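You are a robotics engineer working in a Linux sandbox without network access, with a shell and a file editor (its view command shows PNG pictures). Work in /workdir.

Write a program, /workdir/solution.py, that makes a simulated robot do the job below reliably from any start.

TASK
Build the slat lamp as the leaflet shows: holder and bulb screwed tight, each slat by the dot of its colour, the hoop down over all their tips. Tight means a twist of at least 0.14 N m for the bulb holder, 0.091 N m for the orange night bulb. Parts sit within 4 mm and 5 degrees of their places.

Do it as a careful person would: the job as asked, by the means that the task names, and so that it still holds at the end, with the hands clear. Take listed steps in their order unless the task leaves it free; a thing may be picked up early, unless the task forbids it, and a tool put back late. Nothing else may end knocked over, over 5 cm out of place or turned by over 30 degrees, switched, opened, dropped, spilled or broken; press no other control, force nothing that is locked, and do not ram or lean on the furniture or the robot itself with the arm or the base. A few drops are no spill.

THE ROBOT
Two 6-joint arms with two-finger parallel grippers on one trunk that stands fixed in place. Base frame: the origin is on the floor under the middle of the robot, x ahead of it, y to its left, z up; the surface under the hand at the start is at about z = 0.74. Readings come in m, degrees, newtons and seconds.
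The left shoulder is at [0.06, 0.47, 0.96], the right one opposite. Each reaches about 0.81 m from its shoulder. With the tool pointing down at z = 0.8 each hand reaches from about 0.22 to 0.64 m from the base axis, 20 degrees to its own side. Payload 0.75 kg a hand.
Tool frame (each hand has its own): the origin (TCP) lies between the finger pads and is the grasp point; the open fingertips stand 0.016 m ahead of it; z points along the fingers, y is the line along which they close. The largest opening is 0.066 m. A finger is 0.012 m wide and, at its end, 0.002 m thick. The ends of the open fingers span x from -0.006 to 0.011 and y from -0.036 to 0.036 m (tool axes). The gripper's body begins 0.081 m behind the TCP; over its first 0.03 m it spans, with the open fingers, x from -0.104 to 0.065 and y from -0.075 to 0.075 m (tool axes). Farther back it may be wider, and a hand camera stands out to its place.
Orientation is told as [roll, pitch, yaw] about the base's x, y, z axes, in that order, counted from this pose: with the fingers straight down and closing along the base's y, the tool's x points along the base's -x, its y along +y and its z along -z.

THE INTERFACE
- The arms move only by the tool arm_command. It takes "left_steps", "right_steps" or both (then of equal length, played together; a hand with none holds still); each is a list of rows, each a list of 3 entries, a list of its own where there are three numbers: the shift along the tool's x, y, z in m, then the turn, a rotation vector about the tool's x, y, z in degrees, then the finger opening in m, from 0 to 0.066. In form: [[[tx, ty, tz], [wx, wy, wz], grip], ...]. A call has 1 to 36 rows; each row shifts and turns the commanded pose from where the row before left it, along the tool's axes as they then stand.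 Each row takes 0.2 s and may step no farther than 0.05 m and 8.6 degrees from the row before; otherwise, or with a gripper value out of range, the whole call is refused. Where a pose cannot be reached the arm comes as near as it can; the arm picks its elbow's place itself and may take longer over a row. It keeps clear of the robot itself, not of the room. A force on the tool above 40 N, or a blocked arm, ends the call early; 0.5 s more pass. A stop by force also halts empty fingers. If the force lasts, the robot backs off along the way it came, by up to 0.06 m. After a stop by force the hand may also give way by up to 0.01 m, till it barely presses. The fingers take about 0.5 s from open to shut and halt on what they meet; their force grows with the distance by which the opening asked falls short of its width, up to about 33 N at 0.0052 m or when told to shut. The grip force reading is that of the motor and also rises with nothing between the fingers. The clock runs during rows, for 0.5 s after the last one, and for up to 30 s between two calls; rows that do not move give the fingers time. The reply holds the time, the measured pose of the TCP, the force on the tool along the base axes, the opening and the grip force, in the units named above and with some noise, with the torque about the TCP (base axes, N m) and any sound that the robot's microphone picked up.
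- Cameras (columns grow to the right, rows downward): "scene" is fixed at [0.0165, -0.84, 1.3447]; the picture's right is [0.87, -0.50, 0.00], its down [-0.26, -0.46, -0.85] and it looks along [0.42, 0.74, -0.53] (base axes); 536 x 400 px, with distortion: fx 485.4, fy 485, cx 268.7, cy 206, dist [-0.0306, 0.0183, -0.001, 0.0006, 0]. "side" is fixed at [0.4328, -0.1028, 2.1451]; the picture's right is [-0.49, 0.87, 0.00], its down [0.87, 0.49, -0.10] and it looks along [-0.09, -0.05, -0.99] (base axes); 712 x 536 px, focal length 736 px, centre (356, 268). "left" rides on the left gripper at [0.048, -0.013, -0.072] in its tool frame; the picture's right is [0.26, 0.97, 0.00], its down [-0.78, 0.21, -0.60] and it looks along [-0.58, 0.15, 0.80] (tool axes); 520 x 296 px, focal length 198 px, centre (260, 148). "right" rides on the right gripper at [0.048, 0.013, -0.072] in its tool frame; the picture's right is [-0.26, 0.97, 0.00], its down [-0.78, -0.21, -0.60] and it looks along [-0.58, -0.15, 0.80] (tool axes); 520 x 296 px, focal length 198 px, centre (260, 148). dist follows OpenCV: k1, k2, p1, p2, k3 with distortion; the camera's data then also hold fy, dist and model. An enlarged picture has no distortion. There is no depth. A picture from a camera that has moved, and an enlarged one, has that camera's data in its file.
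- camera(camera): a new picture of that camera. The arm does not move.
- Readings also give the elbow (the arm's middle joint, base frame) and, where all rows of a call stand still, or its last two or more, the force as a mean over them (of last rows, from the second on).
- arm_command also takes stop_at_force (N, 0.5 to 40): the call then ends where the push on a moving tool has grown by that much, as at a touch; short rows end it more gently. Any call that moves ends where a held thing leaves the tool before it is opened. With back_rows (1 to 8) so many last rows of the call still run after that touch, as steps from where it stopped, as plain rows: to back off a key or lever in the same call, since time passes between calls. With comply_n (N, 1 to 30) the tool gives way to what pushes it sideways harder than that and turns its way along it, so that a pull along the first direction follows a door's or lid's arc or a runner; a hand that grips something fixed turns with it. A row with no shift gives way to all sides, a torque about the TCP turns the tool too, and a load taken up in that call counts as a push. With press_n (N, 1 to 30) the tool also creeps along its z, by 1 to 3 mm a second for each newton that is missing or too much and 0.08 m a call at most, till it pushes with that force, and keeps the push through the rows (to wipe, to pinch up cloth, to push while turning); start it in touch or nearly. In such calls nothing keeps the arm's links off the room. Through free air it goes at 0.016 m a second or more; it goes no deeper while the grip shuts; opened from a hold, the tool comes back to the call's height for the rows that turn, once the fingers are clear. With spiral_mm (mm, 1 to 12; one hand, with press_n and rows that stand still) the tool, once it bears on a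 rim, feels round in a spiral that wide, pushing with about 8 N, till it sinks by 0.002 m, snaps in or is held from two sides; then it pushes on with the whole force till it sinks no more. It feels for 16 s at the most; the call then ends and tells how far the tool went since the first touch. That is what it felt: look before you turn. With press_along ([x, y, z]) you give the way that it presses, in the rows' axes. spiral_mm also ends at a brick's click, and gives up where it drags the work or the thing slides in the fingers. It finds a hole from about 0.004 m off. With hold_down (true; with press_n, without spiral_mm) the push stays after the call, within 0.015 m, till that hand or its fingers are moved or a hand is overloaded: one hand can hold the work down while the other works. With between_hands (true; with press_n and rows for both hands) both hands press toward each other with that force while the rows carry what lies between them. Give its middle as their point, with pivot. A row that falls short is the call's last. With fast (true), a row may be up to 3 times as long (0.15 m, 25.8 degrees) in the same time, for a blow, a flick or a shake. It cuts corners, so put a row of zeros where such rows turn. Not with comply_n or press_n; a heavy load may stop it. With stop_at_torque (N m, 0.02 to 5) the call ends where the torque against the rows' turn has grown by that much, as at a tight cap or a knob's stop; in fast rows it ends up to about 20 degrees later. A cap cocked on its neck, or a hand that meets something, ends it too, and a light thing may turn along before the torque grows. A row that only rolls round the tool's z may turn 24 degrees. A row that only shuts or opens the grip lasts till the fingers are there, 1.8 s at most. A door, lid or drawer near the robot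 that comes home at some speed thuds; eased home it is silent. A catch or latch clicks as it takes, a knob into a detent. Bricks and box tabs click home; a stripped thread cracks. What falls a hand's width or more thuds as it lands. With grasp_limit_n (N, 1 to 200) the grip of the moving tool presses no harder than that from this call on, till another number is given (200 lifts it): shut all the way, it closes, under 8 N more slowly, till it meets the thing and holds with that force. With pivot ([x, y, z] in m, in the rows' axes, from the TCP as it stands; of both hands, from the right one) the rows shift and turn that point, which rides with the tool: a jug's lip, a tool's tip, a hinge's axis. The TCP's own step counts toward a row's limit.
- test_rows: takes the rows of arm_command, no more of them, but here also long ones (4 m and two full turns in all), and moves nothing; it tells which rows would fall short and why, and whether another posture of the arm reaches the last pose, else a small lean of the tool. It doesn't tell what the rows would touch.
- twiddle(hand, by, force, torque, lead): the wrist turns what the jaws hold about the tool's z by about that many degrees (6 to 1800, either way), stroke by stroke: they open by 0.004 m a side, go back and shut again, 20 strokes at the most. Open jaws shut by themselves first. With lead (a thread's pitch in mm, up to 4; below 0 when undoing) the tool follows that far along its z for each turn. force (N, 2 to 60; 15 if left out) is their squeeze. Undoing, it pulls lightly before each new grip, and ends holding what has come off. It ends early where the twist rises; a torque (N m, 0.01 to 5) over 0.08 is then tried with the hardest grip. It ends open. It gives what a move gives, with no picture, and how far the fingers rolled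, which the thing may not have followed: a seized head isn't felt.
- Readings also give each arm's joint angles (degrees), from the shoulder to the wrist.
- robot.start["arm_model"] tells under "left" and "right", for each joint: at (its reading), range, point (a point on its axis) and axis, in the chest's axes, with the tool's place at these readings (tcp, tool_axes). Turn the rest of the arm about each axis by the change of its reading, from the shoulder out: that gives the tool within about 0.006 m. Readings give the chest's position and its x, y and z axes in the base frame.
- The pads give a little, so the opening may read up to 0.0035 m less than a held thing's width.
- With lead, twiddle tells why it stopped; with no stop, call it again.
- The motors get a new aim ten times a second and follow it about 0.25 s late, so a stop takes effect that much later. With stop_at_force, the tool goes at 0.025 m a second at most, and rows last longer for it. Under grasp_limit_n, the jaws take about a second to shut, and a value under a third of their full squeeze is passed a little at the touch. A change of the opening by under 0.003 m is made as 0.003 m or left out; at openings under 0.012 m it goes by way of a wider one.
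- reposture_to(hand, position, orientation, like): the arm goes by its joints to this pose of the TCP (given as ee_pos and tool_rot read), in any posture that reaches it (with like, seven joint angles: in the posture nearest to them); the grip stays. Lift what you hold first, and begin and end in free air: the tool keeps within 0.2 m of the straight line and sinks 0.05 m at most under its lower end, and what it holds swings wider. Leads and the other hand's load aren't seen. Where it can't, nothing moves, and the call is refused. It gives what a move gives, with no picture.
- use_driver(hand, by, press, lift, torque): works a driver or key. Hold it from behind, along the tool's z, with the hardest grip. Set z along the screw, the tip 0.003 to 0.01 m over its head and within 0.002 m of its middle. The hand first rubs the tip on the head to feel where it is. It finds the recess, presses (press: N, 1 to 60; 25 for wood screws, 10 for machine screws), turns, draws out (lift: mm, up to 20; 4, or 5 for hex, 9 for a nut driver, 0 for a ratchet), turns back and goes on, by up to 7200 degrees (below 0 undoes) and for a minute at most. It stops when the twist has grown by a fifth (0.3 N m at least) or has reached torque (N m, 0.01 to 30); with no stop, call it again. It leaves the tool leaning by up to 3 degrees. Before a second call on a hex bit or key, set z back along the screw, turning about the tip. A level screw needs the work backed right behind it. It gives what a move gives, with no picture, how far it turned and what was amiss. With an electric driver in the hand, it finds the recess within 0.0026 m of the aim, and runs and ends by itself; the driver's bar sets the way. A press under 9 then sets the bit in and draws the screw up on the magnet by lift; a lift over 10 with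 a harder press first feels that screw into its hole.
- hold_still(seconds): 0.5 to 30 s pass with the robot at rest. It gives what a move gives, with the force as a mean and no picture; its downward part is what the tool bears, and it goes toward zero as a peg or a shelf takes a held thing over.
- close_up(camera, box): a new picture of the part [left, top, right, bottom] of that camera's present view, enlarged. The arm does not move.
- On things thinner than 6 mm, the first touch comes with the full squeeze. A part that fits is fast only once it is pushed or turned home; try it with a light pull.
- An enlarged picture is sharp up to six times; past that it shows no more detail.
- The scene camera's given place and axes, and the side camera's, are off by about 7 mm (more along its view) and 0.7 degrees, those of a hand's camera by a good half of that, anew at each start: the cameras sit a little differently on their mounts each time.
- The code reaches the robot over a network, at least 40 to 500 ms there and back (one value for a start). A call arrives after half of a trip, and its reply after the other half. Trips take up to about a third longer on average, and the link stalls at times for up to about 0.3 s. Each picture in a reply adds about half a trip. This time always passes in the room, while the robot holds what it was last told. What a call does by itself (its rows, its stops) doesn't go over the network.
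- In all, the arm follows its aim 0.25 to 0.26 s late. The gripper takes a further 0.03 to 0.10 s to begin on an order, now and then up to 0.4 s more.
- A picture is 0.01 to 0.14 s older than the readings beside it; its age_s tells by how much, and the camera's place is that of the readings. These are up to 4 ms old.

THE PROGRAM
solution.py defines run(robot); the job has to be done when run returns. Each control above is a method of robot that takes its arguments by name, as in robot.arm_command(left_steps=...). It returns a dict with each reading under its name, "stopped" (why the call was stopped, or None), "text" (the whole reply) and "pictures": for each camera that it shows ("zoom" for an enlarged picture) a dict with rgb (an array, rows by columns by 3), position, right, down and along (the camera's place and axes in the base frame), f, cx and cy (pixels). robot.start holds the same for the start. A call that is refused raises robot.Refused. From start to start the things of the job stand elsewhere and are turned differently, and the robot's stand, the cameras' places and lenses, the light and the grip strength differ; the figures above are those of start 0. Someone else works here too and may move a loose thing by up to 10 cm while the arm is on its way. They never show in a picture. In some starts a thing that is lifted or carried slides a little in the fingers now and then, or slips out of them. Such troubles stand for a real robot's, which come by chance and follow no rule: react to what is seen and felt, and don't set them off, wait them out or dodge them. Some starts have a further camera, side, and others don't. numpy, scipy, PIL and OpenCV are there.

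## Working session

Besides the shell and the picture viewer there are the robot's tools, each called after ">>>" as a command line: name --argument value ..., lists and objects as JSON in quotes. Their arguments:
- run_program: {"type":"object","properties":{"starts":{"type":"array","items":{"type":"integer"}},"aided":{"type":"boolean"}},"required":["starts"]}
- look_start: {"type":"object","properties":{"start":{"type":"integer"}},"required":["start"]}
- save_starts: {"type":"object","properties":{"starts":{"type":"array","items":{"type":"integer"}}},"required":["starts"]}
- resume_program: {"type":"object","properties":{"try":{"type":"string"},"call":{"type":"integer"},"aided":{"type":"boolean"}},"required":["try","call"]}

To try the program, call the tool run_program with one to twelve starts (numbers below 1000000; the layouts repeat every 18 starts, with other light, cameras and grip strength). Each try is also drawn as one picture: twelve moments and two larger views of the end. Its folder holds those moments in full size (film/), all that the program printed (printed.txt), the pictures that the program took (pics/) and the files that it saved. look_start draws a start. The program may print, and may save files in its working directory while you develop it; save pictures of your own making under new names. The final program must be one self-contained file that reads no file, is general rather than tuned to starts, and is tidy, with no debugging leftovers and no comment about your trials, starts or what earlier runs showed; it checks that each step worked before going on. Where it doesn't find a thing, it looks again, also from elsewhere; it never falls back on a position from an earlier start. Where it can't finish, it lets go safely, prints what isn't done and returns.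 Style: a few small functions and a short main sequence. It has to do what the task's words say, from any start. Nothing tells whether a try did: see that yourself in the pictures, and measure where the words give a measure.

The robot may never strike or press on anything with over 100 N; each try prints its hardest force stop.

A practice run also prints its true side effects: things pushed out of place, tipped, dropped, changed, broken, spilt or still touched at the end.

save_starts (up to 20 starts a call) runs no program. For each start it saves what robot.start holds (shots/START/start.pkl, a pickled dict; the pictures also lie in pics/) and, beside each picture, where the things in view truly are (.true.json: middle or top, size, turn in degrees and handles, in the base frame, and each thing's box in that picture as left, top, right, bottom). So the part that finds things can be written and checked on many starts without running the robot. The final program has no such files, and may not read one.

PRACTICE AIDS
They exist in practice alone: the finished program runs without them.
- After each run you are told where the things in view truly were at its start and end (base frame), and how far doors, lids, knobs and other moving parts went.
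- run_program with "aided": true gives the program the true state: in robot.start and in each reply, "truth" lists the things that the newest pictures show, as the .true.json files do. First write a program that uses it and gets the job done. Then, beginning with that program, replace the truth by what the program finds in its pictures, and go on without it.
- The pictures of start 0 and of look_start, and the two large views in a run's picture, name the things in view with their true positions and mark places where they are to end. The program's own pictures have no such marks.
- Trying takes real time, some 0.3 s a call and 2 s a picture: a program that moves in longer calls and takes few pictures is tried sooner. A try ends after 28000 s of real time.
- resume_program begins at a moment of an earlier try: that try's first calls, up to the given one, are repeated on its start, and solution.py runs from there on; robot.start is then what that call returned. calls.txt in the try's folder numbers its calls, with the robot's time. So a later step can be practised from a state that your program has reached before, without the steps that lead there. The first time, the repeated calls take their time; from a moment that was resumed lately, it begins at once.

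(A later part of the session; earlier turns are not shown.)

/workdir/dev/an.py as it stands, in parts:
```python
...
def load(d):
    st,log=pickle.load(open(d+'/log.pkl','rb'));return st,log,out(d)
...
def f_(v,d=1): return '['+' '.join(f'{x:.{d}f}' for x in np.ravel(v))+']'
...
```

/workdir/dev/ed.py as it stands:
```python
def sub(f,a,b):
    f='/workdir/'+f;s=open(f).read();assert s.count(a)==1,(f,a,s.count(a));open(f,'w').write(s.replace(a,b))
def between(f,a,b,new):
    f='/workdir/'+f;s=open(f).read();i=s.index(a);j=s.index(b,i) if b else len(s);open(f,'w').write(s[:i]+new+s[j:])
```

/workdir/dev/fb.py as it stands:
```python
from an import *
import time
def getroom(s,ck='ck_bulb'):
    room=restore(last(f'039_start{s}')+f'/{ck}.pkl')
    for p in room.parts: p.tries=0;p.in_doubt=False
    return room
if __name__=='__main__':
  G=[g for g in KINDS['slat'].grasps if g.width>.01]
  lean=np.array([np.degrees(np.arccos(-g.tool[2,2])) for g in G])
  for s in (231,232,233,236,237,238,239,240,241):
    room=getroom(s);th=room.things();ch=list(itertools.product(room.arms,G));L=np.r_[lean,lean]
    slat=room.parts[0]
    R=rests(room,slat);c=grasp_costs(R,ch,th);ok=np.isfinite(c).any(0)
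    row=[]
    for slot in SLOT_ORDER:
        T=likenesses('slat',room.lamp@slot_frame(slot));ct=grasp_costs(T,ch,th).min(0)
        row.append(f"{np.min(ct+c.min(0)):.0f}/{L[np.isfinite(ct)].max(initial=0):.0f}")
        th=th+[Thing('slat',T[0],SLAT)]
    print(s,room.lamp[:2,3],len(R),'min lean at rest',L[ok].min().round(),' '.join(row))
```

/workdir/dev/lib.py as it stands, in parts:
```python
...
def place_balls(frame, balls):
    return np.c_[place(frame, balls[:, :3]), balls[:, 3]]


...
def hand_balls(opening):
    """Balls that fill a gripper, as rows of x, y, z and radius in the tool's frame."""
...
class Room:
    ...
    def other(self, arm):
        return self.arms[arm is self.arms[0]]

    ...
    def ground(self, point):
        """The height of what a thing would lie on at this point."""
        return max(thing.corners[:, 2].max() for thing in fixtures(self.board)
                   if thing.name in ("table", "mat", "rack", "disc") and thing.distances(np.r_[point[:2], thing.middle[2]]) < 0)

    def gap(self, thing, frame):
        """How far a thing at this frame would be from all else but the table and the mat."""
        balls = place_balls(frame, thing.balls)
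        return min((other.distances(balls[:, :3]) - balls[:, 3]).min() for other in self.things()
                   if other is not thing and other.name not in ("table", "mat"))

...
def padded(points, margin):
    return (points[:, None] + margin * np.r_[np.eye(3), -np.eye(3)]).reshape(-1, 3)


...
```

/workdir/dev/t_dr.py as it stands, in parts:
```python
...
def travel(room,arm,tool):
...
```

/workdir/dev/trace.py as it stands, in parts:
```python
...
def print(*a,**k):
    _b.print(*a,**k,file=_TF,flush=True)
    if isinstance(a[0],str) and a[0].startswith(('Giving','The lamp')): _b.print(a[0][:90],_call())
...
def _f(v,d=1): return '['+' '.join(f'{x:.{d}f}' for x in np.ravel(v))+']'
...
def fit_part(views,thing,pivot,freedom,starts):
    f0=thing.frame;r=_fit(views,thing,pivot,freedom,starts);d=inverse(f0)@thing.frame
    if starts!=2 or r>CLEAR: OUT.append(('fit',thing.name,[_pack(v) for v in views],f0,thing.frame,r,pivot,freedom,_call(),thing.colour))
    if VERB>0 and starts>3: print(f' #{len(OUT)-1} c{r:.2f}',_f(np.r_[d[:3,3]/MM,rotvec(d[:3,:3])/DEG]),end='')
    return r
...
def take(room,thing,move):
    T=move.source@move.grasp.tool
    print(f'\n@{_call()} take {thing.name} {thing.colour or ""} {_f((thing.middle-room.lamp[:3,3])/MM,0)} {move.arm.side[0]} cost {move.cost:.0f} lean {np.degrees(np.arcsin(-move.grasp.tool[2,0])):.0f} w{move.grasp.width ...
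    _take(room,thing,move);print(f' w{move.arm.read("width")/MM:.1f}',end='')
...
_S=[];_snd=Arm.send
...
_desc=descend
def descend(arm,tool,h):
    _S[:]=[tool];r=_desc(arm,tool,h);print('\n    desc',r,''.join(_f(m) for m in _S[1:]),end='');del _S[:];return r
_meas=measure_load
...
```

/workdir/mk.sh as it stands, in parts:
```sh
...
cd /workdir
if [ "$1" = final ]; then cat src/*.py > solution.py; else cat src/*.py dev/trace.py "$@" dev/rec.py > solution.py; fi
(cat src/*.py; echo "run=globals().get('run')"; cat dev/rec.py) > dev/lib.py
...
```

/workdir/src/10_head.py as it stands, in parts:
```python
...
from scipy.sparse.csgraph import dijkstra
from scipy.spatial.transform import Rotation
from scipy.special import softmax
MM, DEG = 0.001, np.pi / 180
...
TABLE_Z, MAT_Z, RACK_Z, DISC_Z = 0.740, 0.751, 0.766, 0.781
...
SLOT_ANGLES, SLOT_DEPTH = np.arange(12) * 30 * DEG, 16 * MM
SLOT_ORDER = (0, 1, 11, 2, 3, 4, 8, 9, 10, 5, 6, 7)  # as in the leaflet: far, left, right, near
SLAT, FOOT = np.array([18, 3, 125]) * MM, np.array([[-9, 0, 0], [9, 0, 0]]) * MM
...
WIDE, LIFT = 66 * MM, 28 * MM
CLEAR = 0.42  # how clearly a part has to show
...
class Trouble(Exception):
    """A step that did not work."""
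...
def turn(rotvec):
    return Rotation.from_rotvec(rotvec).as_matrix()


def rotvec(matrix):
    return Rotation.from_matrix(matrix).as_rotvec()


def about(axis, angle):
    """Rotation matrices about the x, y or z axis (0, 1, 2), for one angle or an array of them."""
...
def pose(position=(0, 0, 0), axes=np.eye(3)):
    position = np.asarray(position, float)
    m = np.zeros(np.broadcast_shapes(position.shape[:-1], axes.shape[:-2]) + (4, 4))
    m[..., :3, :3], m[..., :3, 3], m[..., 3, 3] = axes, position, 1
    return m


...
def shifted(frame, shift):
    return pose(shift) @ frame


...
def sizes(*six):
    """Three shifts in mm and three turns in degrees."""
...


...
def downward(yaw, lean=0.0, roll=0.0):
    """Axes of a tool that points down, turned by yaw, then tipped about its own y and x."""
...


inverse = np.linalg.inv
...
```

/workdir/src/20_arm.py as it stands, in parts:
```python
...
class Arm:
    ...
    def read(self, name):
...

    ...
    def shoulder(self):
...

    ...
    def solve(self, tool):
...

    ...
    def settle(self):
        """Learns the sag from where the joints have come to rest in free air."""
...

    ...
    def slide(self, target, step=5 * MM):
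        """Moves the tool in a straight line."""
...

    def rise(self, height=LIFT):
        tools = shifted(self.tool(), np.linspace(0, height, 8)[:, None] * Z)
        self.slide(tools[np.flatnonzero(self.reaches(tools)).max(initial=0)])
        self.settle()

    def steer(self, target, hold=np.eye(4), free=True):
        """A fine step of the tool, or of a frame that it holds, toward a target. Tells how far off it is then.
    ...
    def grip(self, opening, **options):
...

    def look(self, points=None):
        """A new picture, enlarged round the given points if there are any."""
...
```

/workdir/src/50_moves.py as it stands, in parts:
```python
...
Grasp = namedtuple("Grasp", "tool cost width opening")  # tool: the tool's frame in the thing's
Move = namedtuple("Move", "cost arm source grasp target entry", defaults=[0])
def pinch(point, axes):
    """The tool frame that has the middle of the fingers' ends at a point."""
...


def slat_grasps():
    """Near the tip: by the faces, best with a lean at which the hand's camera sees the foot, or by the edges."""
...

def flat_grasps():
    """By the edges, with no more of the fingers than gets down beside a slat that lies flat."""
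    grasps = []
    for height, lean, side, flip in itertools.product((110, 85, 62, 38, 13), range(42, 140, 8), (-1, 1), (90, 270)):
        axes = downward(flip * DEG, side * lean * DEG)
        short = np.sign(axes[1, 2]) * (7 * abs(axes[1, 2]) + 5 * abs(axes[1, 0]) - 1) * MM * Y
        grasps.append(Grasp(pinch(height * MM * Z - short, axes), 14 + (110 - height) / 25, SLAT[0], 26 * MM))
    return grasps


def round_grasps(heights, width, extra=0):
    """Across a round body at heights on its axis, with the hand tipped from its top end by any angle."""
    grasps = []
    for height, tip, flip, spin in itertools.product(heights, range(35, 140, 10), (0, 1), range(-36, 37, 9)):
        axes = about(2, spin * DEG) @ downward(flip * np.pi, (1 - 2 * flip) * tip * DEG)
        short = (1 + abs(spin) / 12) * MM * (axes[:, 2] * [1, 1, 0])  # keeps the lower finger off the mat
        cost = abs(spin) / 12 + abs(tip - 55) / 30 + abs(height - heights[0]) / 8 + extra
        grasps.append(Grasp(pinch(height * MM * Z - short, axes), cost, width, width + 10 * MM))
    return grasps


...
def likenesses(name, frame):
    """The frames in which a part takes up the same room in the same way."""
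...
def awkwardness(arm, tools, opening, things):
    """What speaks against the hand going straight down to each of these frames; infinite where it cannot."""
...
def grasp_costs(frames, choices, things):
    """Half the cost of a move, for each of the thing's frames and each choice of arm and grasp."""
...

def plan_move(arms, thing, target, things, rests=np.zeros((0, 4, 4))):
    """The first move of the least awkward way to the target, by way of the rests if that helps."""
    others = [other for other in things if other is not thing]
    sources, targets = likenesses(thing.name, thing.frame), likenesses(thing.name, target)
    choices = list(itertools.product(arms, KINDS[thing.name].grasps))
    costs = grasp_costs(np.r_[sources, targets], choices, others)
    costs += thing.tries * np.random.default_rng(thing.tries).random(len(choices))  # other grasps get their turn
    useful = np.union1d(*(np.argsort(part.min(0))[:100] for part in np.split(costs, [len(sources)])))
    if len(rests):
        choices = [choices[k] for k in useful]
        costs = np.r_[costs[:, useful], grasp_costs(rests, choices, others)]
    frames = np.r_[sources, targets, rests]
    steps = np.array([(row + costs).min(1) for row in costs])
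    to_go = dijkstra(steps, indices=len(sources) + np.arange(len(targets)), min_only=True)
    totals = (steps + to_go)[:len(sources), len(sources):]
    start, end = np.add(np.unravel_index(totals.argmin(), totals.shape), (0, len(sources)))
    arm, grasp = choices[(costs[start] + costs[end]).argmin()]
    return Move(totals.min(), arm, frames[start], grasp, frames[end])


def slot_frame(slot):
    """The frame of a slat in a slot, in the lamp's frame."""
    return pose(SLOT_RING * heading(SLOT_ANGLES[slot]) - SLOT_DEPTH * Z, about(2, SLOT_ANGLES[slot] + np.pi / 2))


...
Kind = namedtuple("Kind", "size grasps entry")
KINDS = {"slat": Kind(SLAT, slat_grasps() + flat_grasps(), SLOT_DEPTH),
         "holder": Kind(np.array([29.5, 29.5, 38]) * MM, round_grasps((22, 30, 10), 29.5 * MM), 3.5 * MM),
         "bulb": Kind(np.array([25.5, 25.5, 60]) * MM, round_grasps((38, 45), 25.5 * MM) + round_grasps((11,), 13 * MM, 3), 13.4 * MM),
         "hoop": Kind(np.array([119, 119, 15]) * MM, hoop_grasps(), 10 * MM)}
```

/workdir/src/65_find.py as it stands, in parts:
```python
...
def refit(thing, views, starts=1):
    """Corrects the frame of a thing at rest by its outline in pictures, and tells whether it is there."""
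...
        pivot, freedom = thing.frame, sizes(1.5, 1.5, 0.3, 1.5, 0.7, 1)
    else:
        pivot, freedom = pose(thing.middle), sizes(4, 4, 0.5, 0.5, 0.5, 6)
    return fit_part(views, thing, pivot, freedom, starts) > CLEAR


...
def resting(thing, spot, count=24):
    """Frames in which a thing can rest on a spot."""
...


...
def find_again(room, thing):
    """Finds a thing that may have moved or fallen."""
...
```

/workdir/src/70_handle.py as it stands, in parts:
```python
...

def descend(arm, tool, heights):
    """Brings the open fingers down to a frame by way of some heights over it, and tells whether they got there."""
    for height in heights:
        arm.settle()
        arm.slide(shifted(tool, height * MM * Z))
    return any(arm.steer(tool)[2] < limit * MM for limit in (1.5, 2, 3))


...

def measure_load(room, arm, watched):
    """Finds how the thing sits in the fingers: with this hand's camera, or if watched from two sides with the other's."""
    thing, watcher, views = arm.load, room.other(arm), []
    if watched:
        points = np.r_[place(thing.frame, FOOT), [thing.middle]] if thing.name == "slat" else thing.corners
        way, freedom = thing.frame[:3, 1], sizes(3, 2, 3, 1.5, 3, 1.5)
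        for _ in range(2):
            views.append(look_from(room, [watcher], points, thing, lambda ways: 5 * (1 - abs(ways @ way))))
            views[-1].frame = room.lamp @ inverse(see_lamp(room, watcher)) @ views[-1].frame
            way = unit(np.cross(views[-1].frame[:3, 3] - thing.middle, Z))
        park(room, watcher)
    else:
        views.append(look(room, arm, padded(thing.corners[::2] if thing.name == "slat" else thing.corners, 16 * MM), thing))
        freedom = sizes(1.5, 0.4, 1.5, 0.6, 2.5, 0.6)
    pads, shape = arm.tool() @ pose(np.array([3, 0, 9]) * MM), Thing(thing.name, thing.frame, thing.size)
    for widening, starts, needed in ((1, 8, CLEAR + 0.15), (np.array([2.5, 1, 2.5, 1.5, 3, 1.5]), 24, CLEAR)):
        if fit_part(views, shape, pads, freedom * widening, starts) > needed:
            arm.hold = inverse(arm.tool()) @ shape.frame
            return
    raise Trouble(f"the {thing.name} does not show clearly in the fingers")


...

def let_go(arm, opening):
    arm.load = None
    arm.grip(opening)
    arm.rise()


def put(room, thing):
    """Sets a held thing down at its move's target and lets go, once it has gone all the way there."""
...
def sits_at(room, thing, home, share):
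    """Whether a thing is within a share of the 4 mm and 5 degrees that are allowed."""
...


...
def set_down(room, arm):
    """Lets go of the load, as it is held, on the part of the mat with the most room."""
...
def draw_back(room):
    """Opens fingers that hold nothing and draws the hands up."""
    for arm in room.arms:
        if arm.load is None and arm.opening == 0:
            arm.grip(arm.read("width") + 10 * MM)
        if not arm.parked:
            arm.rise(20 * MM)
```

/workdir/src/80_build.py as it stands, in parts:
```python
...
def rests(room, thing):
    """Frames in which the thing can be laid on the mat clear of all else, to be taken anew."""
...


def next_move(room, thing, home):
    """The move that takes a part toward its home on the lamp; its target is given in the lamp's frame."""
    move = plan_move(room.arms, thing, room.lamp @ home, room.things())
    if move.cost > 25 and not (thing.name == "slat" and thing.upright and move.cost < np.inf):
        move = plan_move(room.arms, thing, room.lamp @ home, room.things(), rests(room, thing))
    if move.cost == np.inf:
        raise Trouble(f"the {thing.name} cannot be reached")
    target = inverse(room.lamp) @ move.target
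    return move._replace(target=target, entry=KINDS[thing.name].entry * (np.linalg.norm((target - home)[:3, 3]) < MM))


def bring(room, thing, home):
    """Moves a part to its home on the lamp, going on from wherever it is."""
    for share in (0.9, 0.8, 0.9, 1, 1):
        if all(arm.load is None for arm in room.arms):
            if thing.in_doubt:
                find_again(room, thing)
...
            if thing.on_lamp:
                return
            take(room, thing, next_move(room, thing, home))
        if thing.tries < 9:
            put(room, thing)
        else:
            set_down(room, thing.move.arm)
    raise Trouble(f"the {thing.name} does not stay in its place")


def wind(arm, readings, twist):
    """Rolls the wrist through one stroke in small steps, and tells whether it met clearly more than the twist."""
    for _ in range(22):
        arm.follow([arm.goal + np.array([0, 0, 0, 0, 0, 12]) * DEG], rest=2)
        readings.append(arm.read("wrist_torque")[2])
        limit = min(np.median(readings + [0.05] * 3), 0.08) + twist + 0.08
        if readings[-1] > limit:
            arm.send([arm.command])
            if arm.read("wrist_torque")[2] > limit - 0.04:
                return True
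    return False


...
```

```bash
cd /workdir/dev && python3 - <<'E'
from ed import *
between('src/50_moves.py','def flat_grasps','def round_grasps','''def spare_grasps():
    """Anywhere along a slat, by the faces or by the edges; by these with no more of the fingers than gets down beside it."""
    grasps = []
    for height, lean, side, flip in itertools.product((12, 38, 62, 86, 110), range(42, 181, 12), (-1, 1), range(0, 360, 90)):
        axes, width = downward(flip * DEG, side * lean * DEG), SLAT[int(flip % 180 == 0)]
        short = np.sign(axes[1, 2].round(3)) * (7 * abs(axes[1, 2]) + 5 * abs(axes[1, 0]) - 1) * MM * Y
        if lean < 140 or height < 20:
            cost = 4 + abs(lean - 90) / 25 + abs(height - 55) / 20
            grasps.append(Grasp(pinch(height * MM * Z - short, axes), cost, width, width + 9 * MM))
    return grasps


''')
sub('src/50_moves.py','Kind(SLAT, slat_grasps() + flat_grasps(), SLOT_DEPTH)','Kind(SLAT, slat_grasps(), SLOT_DEPTH)')
sub('src/50_moves.py','''def slot_frame(slot):''','''def plan_pickup(arms, slat, things):
    """The least awkward way to get hold of a slat at all. The move has no target: the slat has to change hands."""
    choices = list(itertools.product(arms, KINDS["slat"].grasps + spare_grasps()))
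    costs = grasp_costs(slat.frame[None], choices, [other for other in things if other is not slat])[0] + whims(slat, choices)
    arm, grasp = choices[costs.argmin()]
    return Move(costs.min(), arm, slat.frame, grasp, None)


def plan_handover(giver, taker, target, things):
    """The move that takes a slat from the other hand in the air: on to the target if it can, else with the tip left free."""
    frames = pose([0.32, 0, 1.02], Rotation.random(3000, random_state=giver.load.tries).as_matrix()) @ pose(-Z * SLAT / 2)

    def strain(arm, tool):
        inward = (frames @ tool)[:, 1, 2] * -np.sign(arm.shoulder[1, 3])
        return np.where(inward > 0.2, awkwardness(arm, frames @ tool, 0, []) + 10 * (inward - 0.7) ** 2, np.inf)

    frames = frames[np.isfinite(strain(giver, inverse(giver.hold)))]
    giving, hand = strain(giver, inverse(giver.hold)), place_balls(inverse(giver.hold), hand_balls(WIDE / 2))
    grasps, targets = KINDS["slat"].grasps, likenesses("slat", target)
    costs = grasp_costs(targets, [(taker, grasp) for grasp in grasps], things)
    moves = [Move(costs[j, k], taker, None, grasps[k], targets[j]) for j, k in np.argwhere(np.isfinite(costs))]
    moves += [Move(40 + grasp.cost, taker, None, grasp, None) for grasp in spare_grasps() if grasp.width < 5 * MM and grasp.tool[2, 3] < 0.07]
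    best = Move(np.inf, taker, None, None, None)
    for move in sorted(moves, key=lambda move: move.cost):
        balls = place_balls(move.grasp.tool, hand_balls(move.grasp.opening))
        if move.cost < best.cost and (cdist(balls[:, :3], hand[:, :3]) - balls[:, 3:] - hand[:, 3]).min() > 15 * MM:
            costs = move.cost + giving + strain(taker, move.grasp.tool)
            best = min(best, move._replace(cost=costs.min(), source=frames[costs.argmin()]), key=lambda move: move.cost)
    return best


def slot_frame(slot):''')
sub('src/50_moves.py','''    costs = grasp_costs(np.r_[sources, targets], choices, others)
    costs += thing.tries * np.random.default_rng(thing.tries).random(len(choices))  # other grasps get their turn
''','''    costs = grasp_costs(np.r_[sources, targets], choices, others) + whims(thing, choices)
''')
sub('src/50_moves.py','''def plan_move(''','''def whims(thing, choices):
    """Costs by chance that grow with each failure, so that other grasps get their turn."""
    return thing.tries * np.random.default_rng(thing.tries).random(len(choices))


def plan_move(''')
sub('src/10_head.py','from scipy.spatial.transform','from scipy.spatial.distance import cdist\nfrom scipy.spatial.transform')
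sub('src/20_arm.py','''    def rise(self, height=LIFT):
        tools = shifted(self.tool(), np.linspace(0, height, 8)[:, None] * Z)''','''    def rise(self, height=LIFT, away=Z):
        tools = shifted(self.tool(), np.linspace(0, height, 8)[:, None] * away)''')
sub('src/65_find.py','''    if thing.name == "slat" and thing.upright:
        pivot, freedom = thing.frame, sizes(1.5, 1.5, 0.3, 1.5, 0.7, 1)
''','''    if thing.name == "slat" and thing.upright:
        pivot, freedom = thing.frame, sizes(1.5, 1.5, 0.3, 1.5, 0.7, 1)
''')
between('src/70_handle.py','def descend(','def measure_load','''def descend(arm, tool, heights, away=Z):
    """Brings the open fingers down to a frame by way of some heights over it, and tells whether they got there."""
    for height in heights:
        arm.settle()
        arm.slide(shifted(tool, height * MM * away))
    return any(arm.steer(tool) @ away < limit * MM for limit in (1.5, 2, 3))


def take(room, thing, move):
    """Grips a thing, after a last look at it, and lifts it or takes it over from the other hand."""
    arm, giver = move.arm, room.other(move.arm)
    arm.opening, thing.tries, thing.in_doubt = move.grasp.opening, thing.tries + 1, True
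    if giver.load is None:
        thing.frame = move.source
    tool = thing.frame @ move.grasp.tool
    away = -tool[:3, 2] if giver.load or thing.name == "slat" and not thing.upright else Z
    travel(room, arm, shifted(tool, LIFT * away))
    views = [look(room, arm, padded(thing.corners, (14 if giver.load else 8) * MM), thing)]
    if not (fit_part(views, thing, pose(thing.middle), sizes(3, 3, 3, 3, 3, 3), 16) > CLEAR if giver.load else refit(thing, views, 4)):
        raise Trouble(f"the {thing.name} is not where it was")
    tool = thing.frame @ move.grasp.tool
    if not descend(arm, tool, (21, 12, 5), away):
        raise Trouble(f"the fingers met something over the {thing.name}")
    if thing.name == "slat" and abs(thing.frame[2, 1]) > 0.9:
        arm.steer(shifted(tool, -2.5 * MM * Z))  # it is only as high as the arm is unsure, so feel for what it lies on
    if not 0.85 * move.grasp.width - 1.5 * MM < arm.grip(0, grasp_limit_n=200) < 1.12 * move.grasp.width + 0.5 * MM:
        raise Trouble(f"the fingers missed the {thing.name}")
    off = inverse(arm.tool()) @ tool
    arm.load, arm.hold = thing, pose(off[:3, 3] * [1, 0, 1], about(1, rotvec(off[:3, :3])[1])) @ inverse(move.grasp.tool)
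    thing.move, thing.tries, thing.on_lamp = move, 0, False
    if giver.load:
        let_go(giver, WIDE / 2, -giver.tool()[:3, 2])
    else:
        arm.rise()


''')
sub('src/70_handle.py','''def let_go(arm, opening):
    arm.load = None
    arm.grip(opening)
    arm.rise()''','''def let_go(arm, opening, away=Z):
    arm.load = None
    arm.grip(opening)
    arm.rise(LIFT, away)''')
between('src/70_handle.py','''    for arm in room.arms:
        if arm.load is None and arm.opening == 0''',None,'''    for arm in sorted(room.arms, key=lambda arm: arm.load is not None):
        if arm.load is None and arm.opening == 0:
            arm.grip(arm.read("width") + 10 * MM)
        if not arm.parked:
            arm.rise(20 * MM, -arm.tool()[:3, 2] if room.other(arm).load else Z)


''')
between('src/80_build.py','def next_move','def wind','''def next_move(room, thing, home):
    """The move that takes a part toward its home on the lamp; its target is given in the lamp's frame."""
    target, things = room.lamp @ home, room.things()
    if giver := next((arm for arm in room.arms if arm.load), None):
        move = plan_handover(giver, room.other(giver), target, [other for other in things if other is not thing])
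    else:
        move = plan_move(room.arms, thing, target, things)
        if thing.name != "slat" and move.cost > 25:
            move = plan_move(room.arms, thing, target, things, rests(room, thing))
        elif move.cost > (99 if thing.upright else 25):
            move = plan_pickup(room.arms, thing, things)
    if move.cost == np.inf:
        thing.tries, thing.in_doubt = thing.tries + 1, True
        raise Trouble(f"the {thing.name} cannot be reached")
    if move.target is None:
        return move
    arrives = np.linalg.norm((move.target - target)[:3, 3]) < MM
    return move._replace(target=inverse(room.lamp) @ move.target, entry=KINDS[thing.name].entry * arrives)


def hand_over(room, slat, home):
    giver, move = slat.move.arm, next_move(room, slat, home)
    travel(room, giver, move.source @ inverse(giver.hold))
    take(room, slat, move)


def bring(room, thing, home):
    """Moves a part to its home on the lamp, going on from wherever it is."""
    for share in (0.9, 0.8, 0.9, 1, 1, 1, 1):
        if all(arm.load is None for arm in room.arms):
            if thing.in_doubt:
                find_again(room, thing)
            thing.on_lamp = sits_at(room, thing, home, share)
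            if thing.on_lamp:
                return
            take(room, thing, next_move(room, thing, home))
        if thing.tries >= 9:
            set_down(room, thing.move.arm)
        elif thing.move.target is None:
            hand_over(room, thing, home)
        else:
            put(room, thing)
    raise Trouble(f"the {thing.name} does not stay in its place")


''')
sub('dev/trace.py',"->{_f(move.target[:3,3]/MM,0)}',end='')","->{_f(move.target[:3,3]/MM,0) if move.target is not None else f'spare {_f(move.grasp.tool[:3,3]/MM,0)} {np.degrees(np.arccos(-move.grasp.tool[2,2])):.0f}'}',end='')")
sub('dev/trace.py',"def descend(arm,tool,h):\n    _S[:]=[tool];r=_desc(arm,tool,h)","def descend(arm,tool,*h):\n    _S[:]=[tool];r=_desc(arm,tool,*h)")
E
cd /workdir && ./mk.sh dev/t_dr.py && cd dev && cat > fb3.py <<'E'
from fb import *
rnd=np.random.default_rng(1)
for s in (231,237,239,241):
  for k in (0,1,4,8):
    room=getroom(s,f'ck_slat{SLOT_ORDER[k]}');slat=[p for p in room.parts if p.name=='slat' and not p.on_lamp][0];home=slot_frame(SLOT_ORDER[k+1])
    while 1:
        spot=np.r_[room.lamp[:2,3]+rnd.normal(0,[.09,.11]),MAT_Z];spot[2]=room.ground(spot)
        F=resting(slat,spot,360)[rnd.integers(360)]
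        if spot[2]<MAT_Z+MM and room.gap(slat,F)>0: break
    slat.frame=F;print(s,k,((spot-room.lamp[:3,3])[:2]/MM).round(),end=' ')
    for n in range(5):
        t=time.process_time()
        try: m=next_move(room,slat,home)
        except Trouble as e: print(e,end='');break
        T=m.source@m.grasp.tool
        print(f'| {m.arm.side[0]} c{m.cost:.0f} w{m.grasp.width/MM:.0f} h{m.grasp.tool[2,3]/MM:.0f} l{np.degrees(np.arccos(-m.grasp.tool[2,2])):.0f} z{f_(T[:3,2])} q{f_(m.arm.solve(T)[3:]/DEG,0)} {time.process_time()-t:.0f}s',end='')
        if m.target is not None: break
        room.other(m.arm).load=None;m.arm.load=slat;m.arm.hold=inverse(m.grasp.tool)
    print()
E
python3 fb3.py
```

```text
231 0 [-110.  -75.] | r c15 w18 h39 l66 z[-0.1 0.4 -0.9] q[37 32 -87] 0s| l c8 w3 h122 l15 z[0.2 -0.5 -0.8] q[-9 56 -49] 0s
231 1 [-100.   22.] | r c14 w18 h61 l78 z[0.0 0.2 -1.0] q[2 41 -17] 0s| l c47 w3 h9 l90 z[0.4 -0.7 -0.7] q[-18 26 -71] 0s| r c7 w3 h122 l5 z[0.3 0.6 -0.7] q[0 35 11] 0s
231 4 [-148.   28.] the slat cannot be reached
231 8 [110. -33.] | r c14 w18 h61 l78 z[-0.1 0.2 -1.0] q[8 72 -67] 0s| l c8 w3 h122 l5 z[0.2 -0.6 -0.8] q[-13 53 -53] 0s
237 0 [-23. 116.] the slat cannot be reached
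237 1 [-203.  -15.] the slat cannot be reached
237 4 [-128.   37.] | r c14 w18 h63 l102 z[-0.1 0.1 -1.0] q[16 43 -109] 0s| l c48 w3 h9 l90 z[0.7 -0.6 -0.3] q[105 33 -9] 0s| r c7 w3 h122 l5 z[0.4 0.6 -0.6] q[-20 30 7] 0s
237 8 [-93.  73.] | r c14 w18 h85 l78 z[0.1 0.2 -1.0] q[6 27 -21] 0s| l c46 w3 h35 l90 z[0.4 -0.7 -0.7] q[-10 25 -81] 0s| r c7 w3 h122 l5 z[0.3 0.7 -0.6] q[7 25 -33] 0s
239 0 [-192.   -0.] | r c14 w18 h87 l102 z[-0.2 0.1 -1.0] q[19 39 -106] 0s| l c47 w3 h39 l102 z[0.2 -0.7 -0.7] q[-19 32 -80] 0s| r c7 w3 h122 l0 z[-0.6 0.7 -0.3] q[70 92 -83] 0s
239 1 [  16. -184.] the slat cannot be reached
239 4 [-140.   19.] | r c13 w18 h61 l78 z[0.1 0.1 -1.0] q[1 27 1] 0s| l c47 w3 h9 l90 z[0.4 -0.7 -0.7] q[-17 26 -71] 0s| r c8 w3 h122 l10 z[0.4 0.7 -0.6] q[2 27 14] 0s
239 8 [-244.    5.] | r c14 w18 h61 l114 z[-0.3 0.3 -0.9] q[41 38 -122] 0s| l c49 w3 h6 l114 z[0.4 -0.6 -0.7] q[17 37 62] 0s| r c7 w3 h122 l5 z[0.4 0.6 -0.6] q[-18 29 10] 0s
241 0 [-122.    3.] | r c14 w18 h65 l90 z[0.0 -0.0 -1.0] q[-2 54 16] 0s| l c7 w3 h122 l15 z[-0.2 -0.7 -0.7] q[-40 67 -21] 0s
241 1 [-79. 110.] | l c17 w18 h81 l102 z[0.2 -0.0 -1.0] q[14 44 117] 0s| r c7 w3 h122 l5 z[-0.0 0.8 -0.6] q[46 50 18] 0s
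241 4 [102.   2.] the slat cannot be reached
241 8 [-120.   70.] | r c14 w18 h63 l66 z[-0.1 0.4 -0.9] q[26 40 -68] 0s| l c8 w3 h122 l5 z[0.0 -0.5 -0.9] q[-19 66 -38] 0s
```

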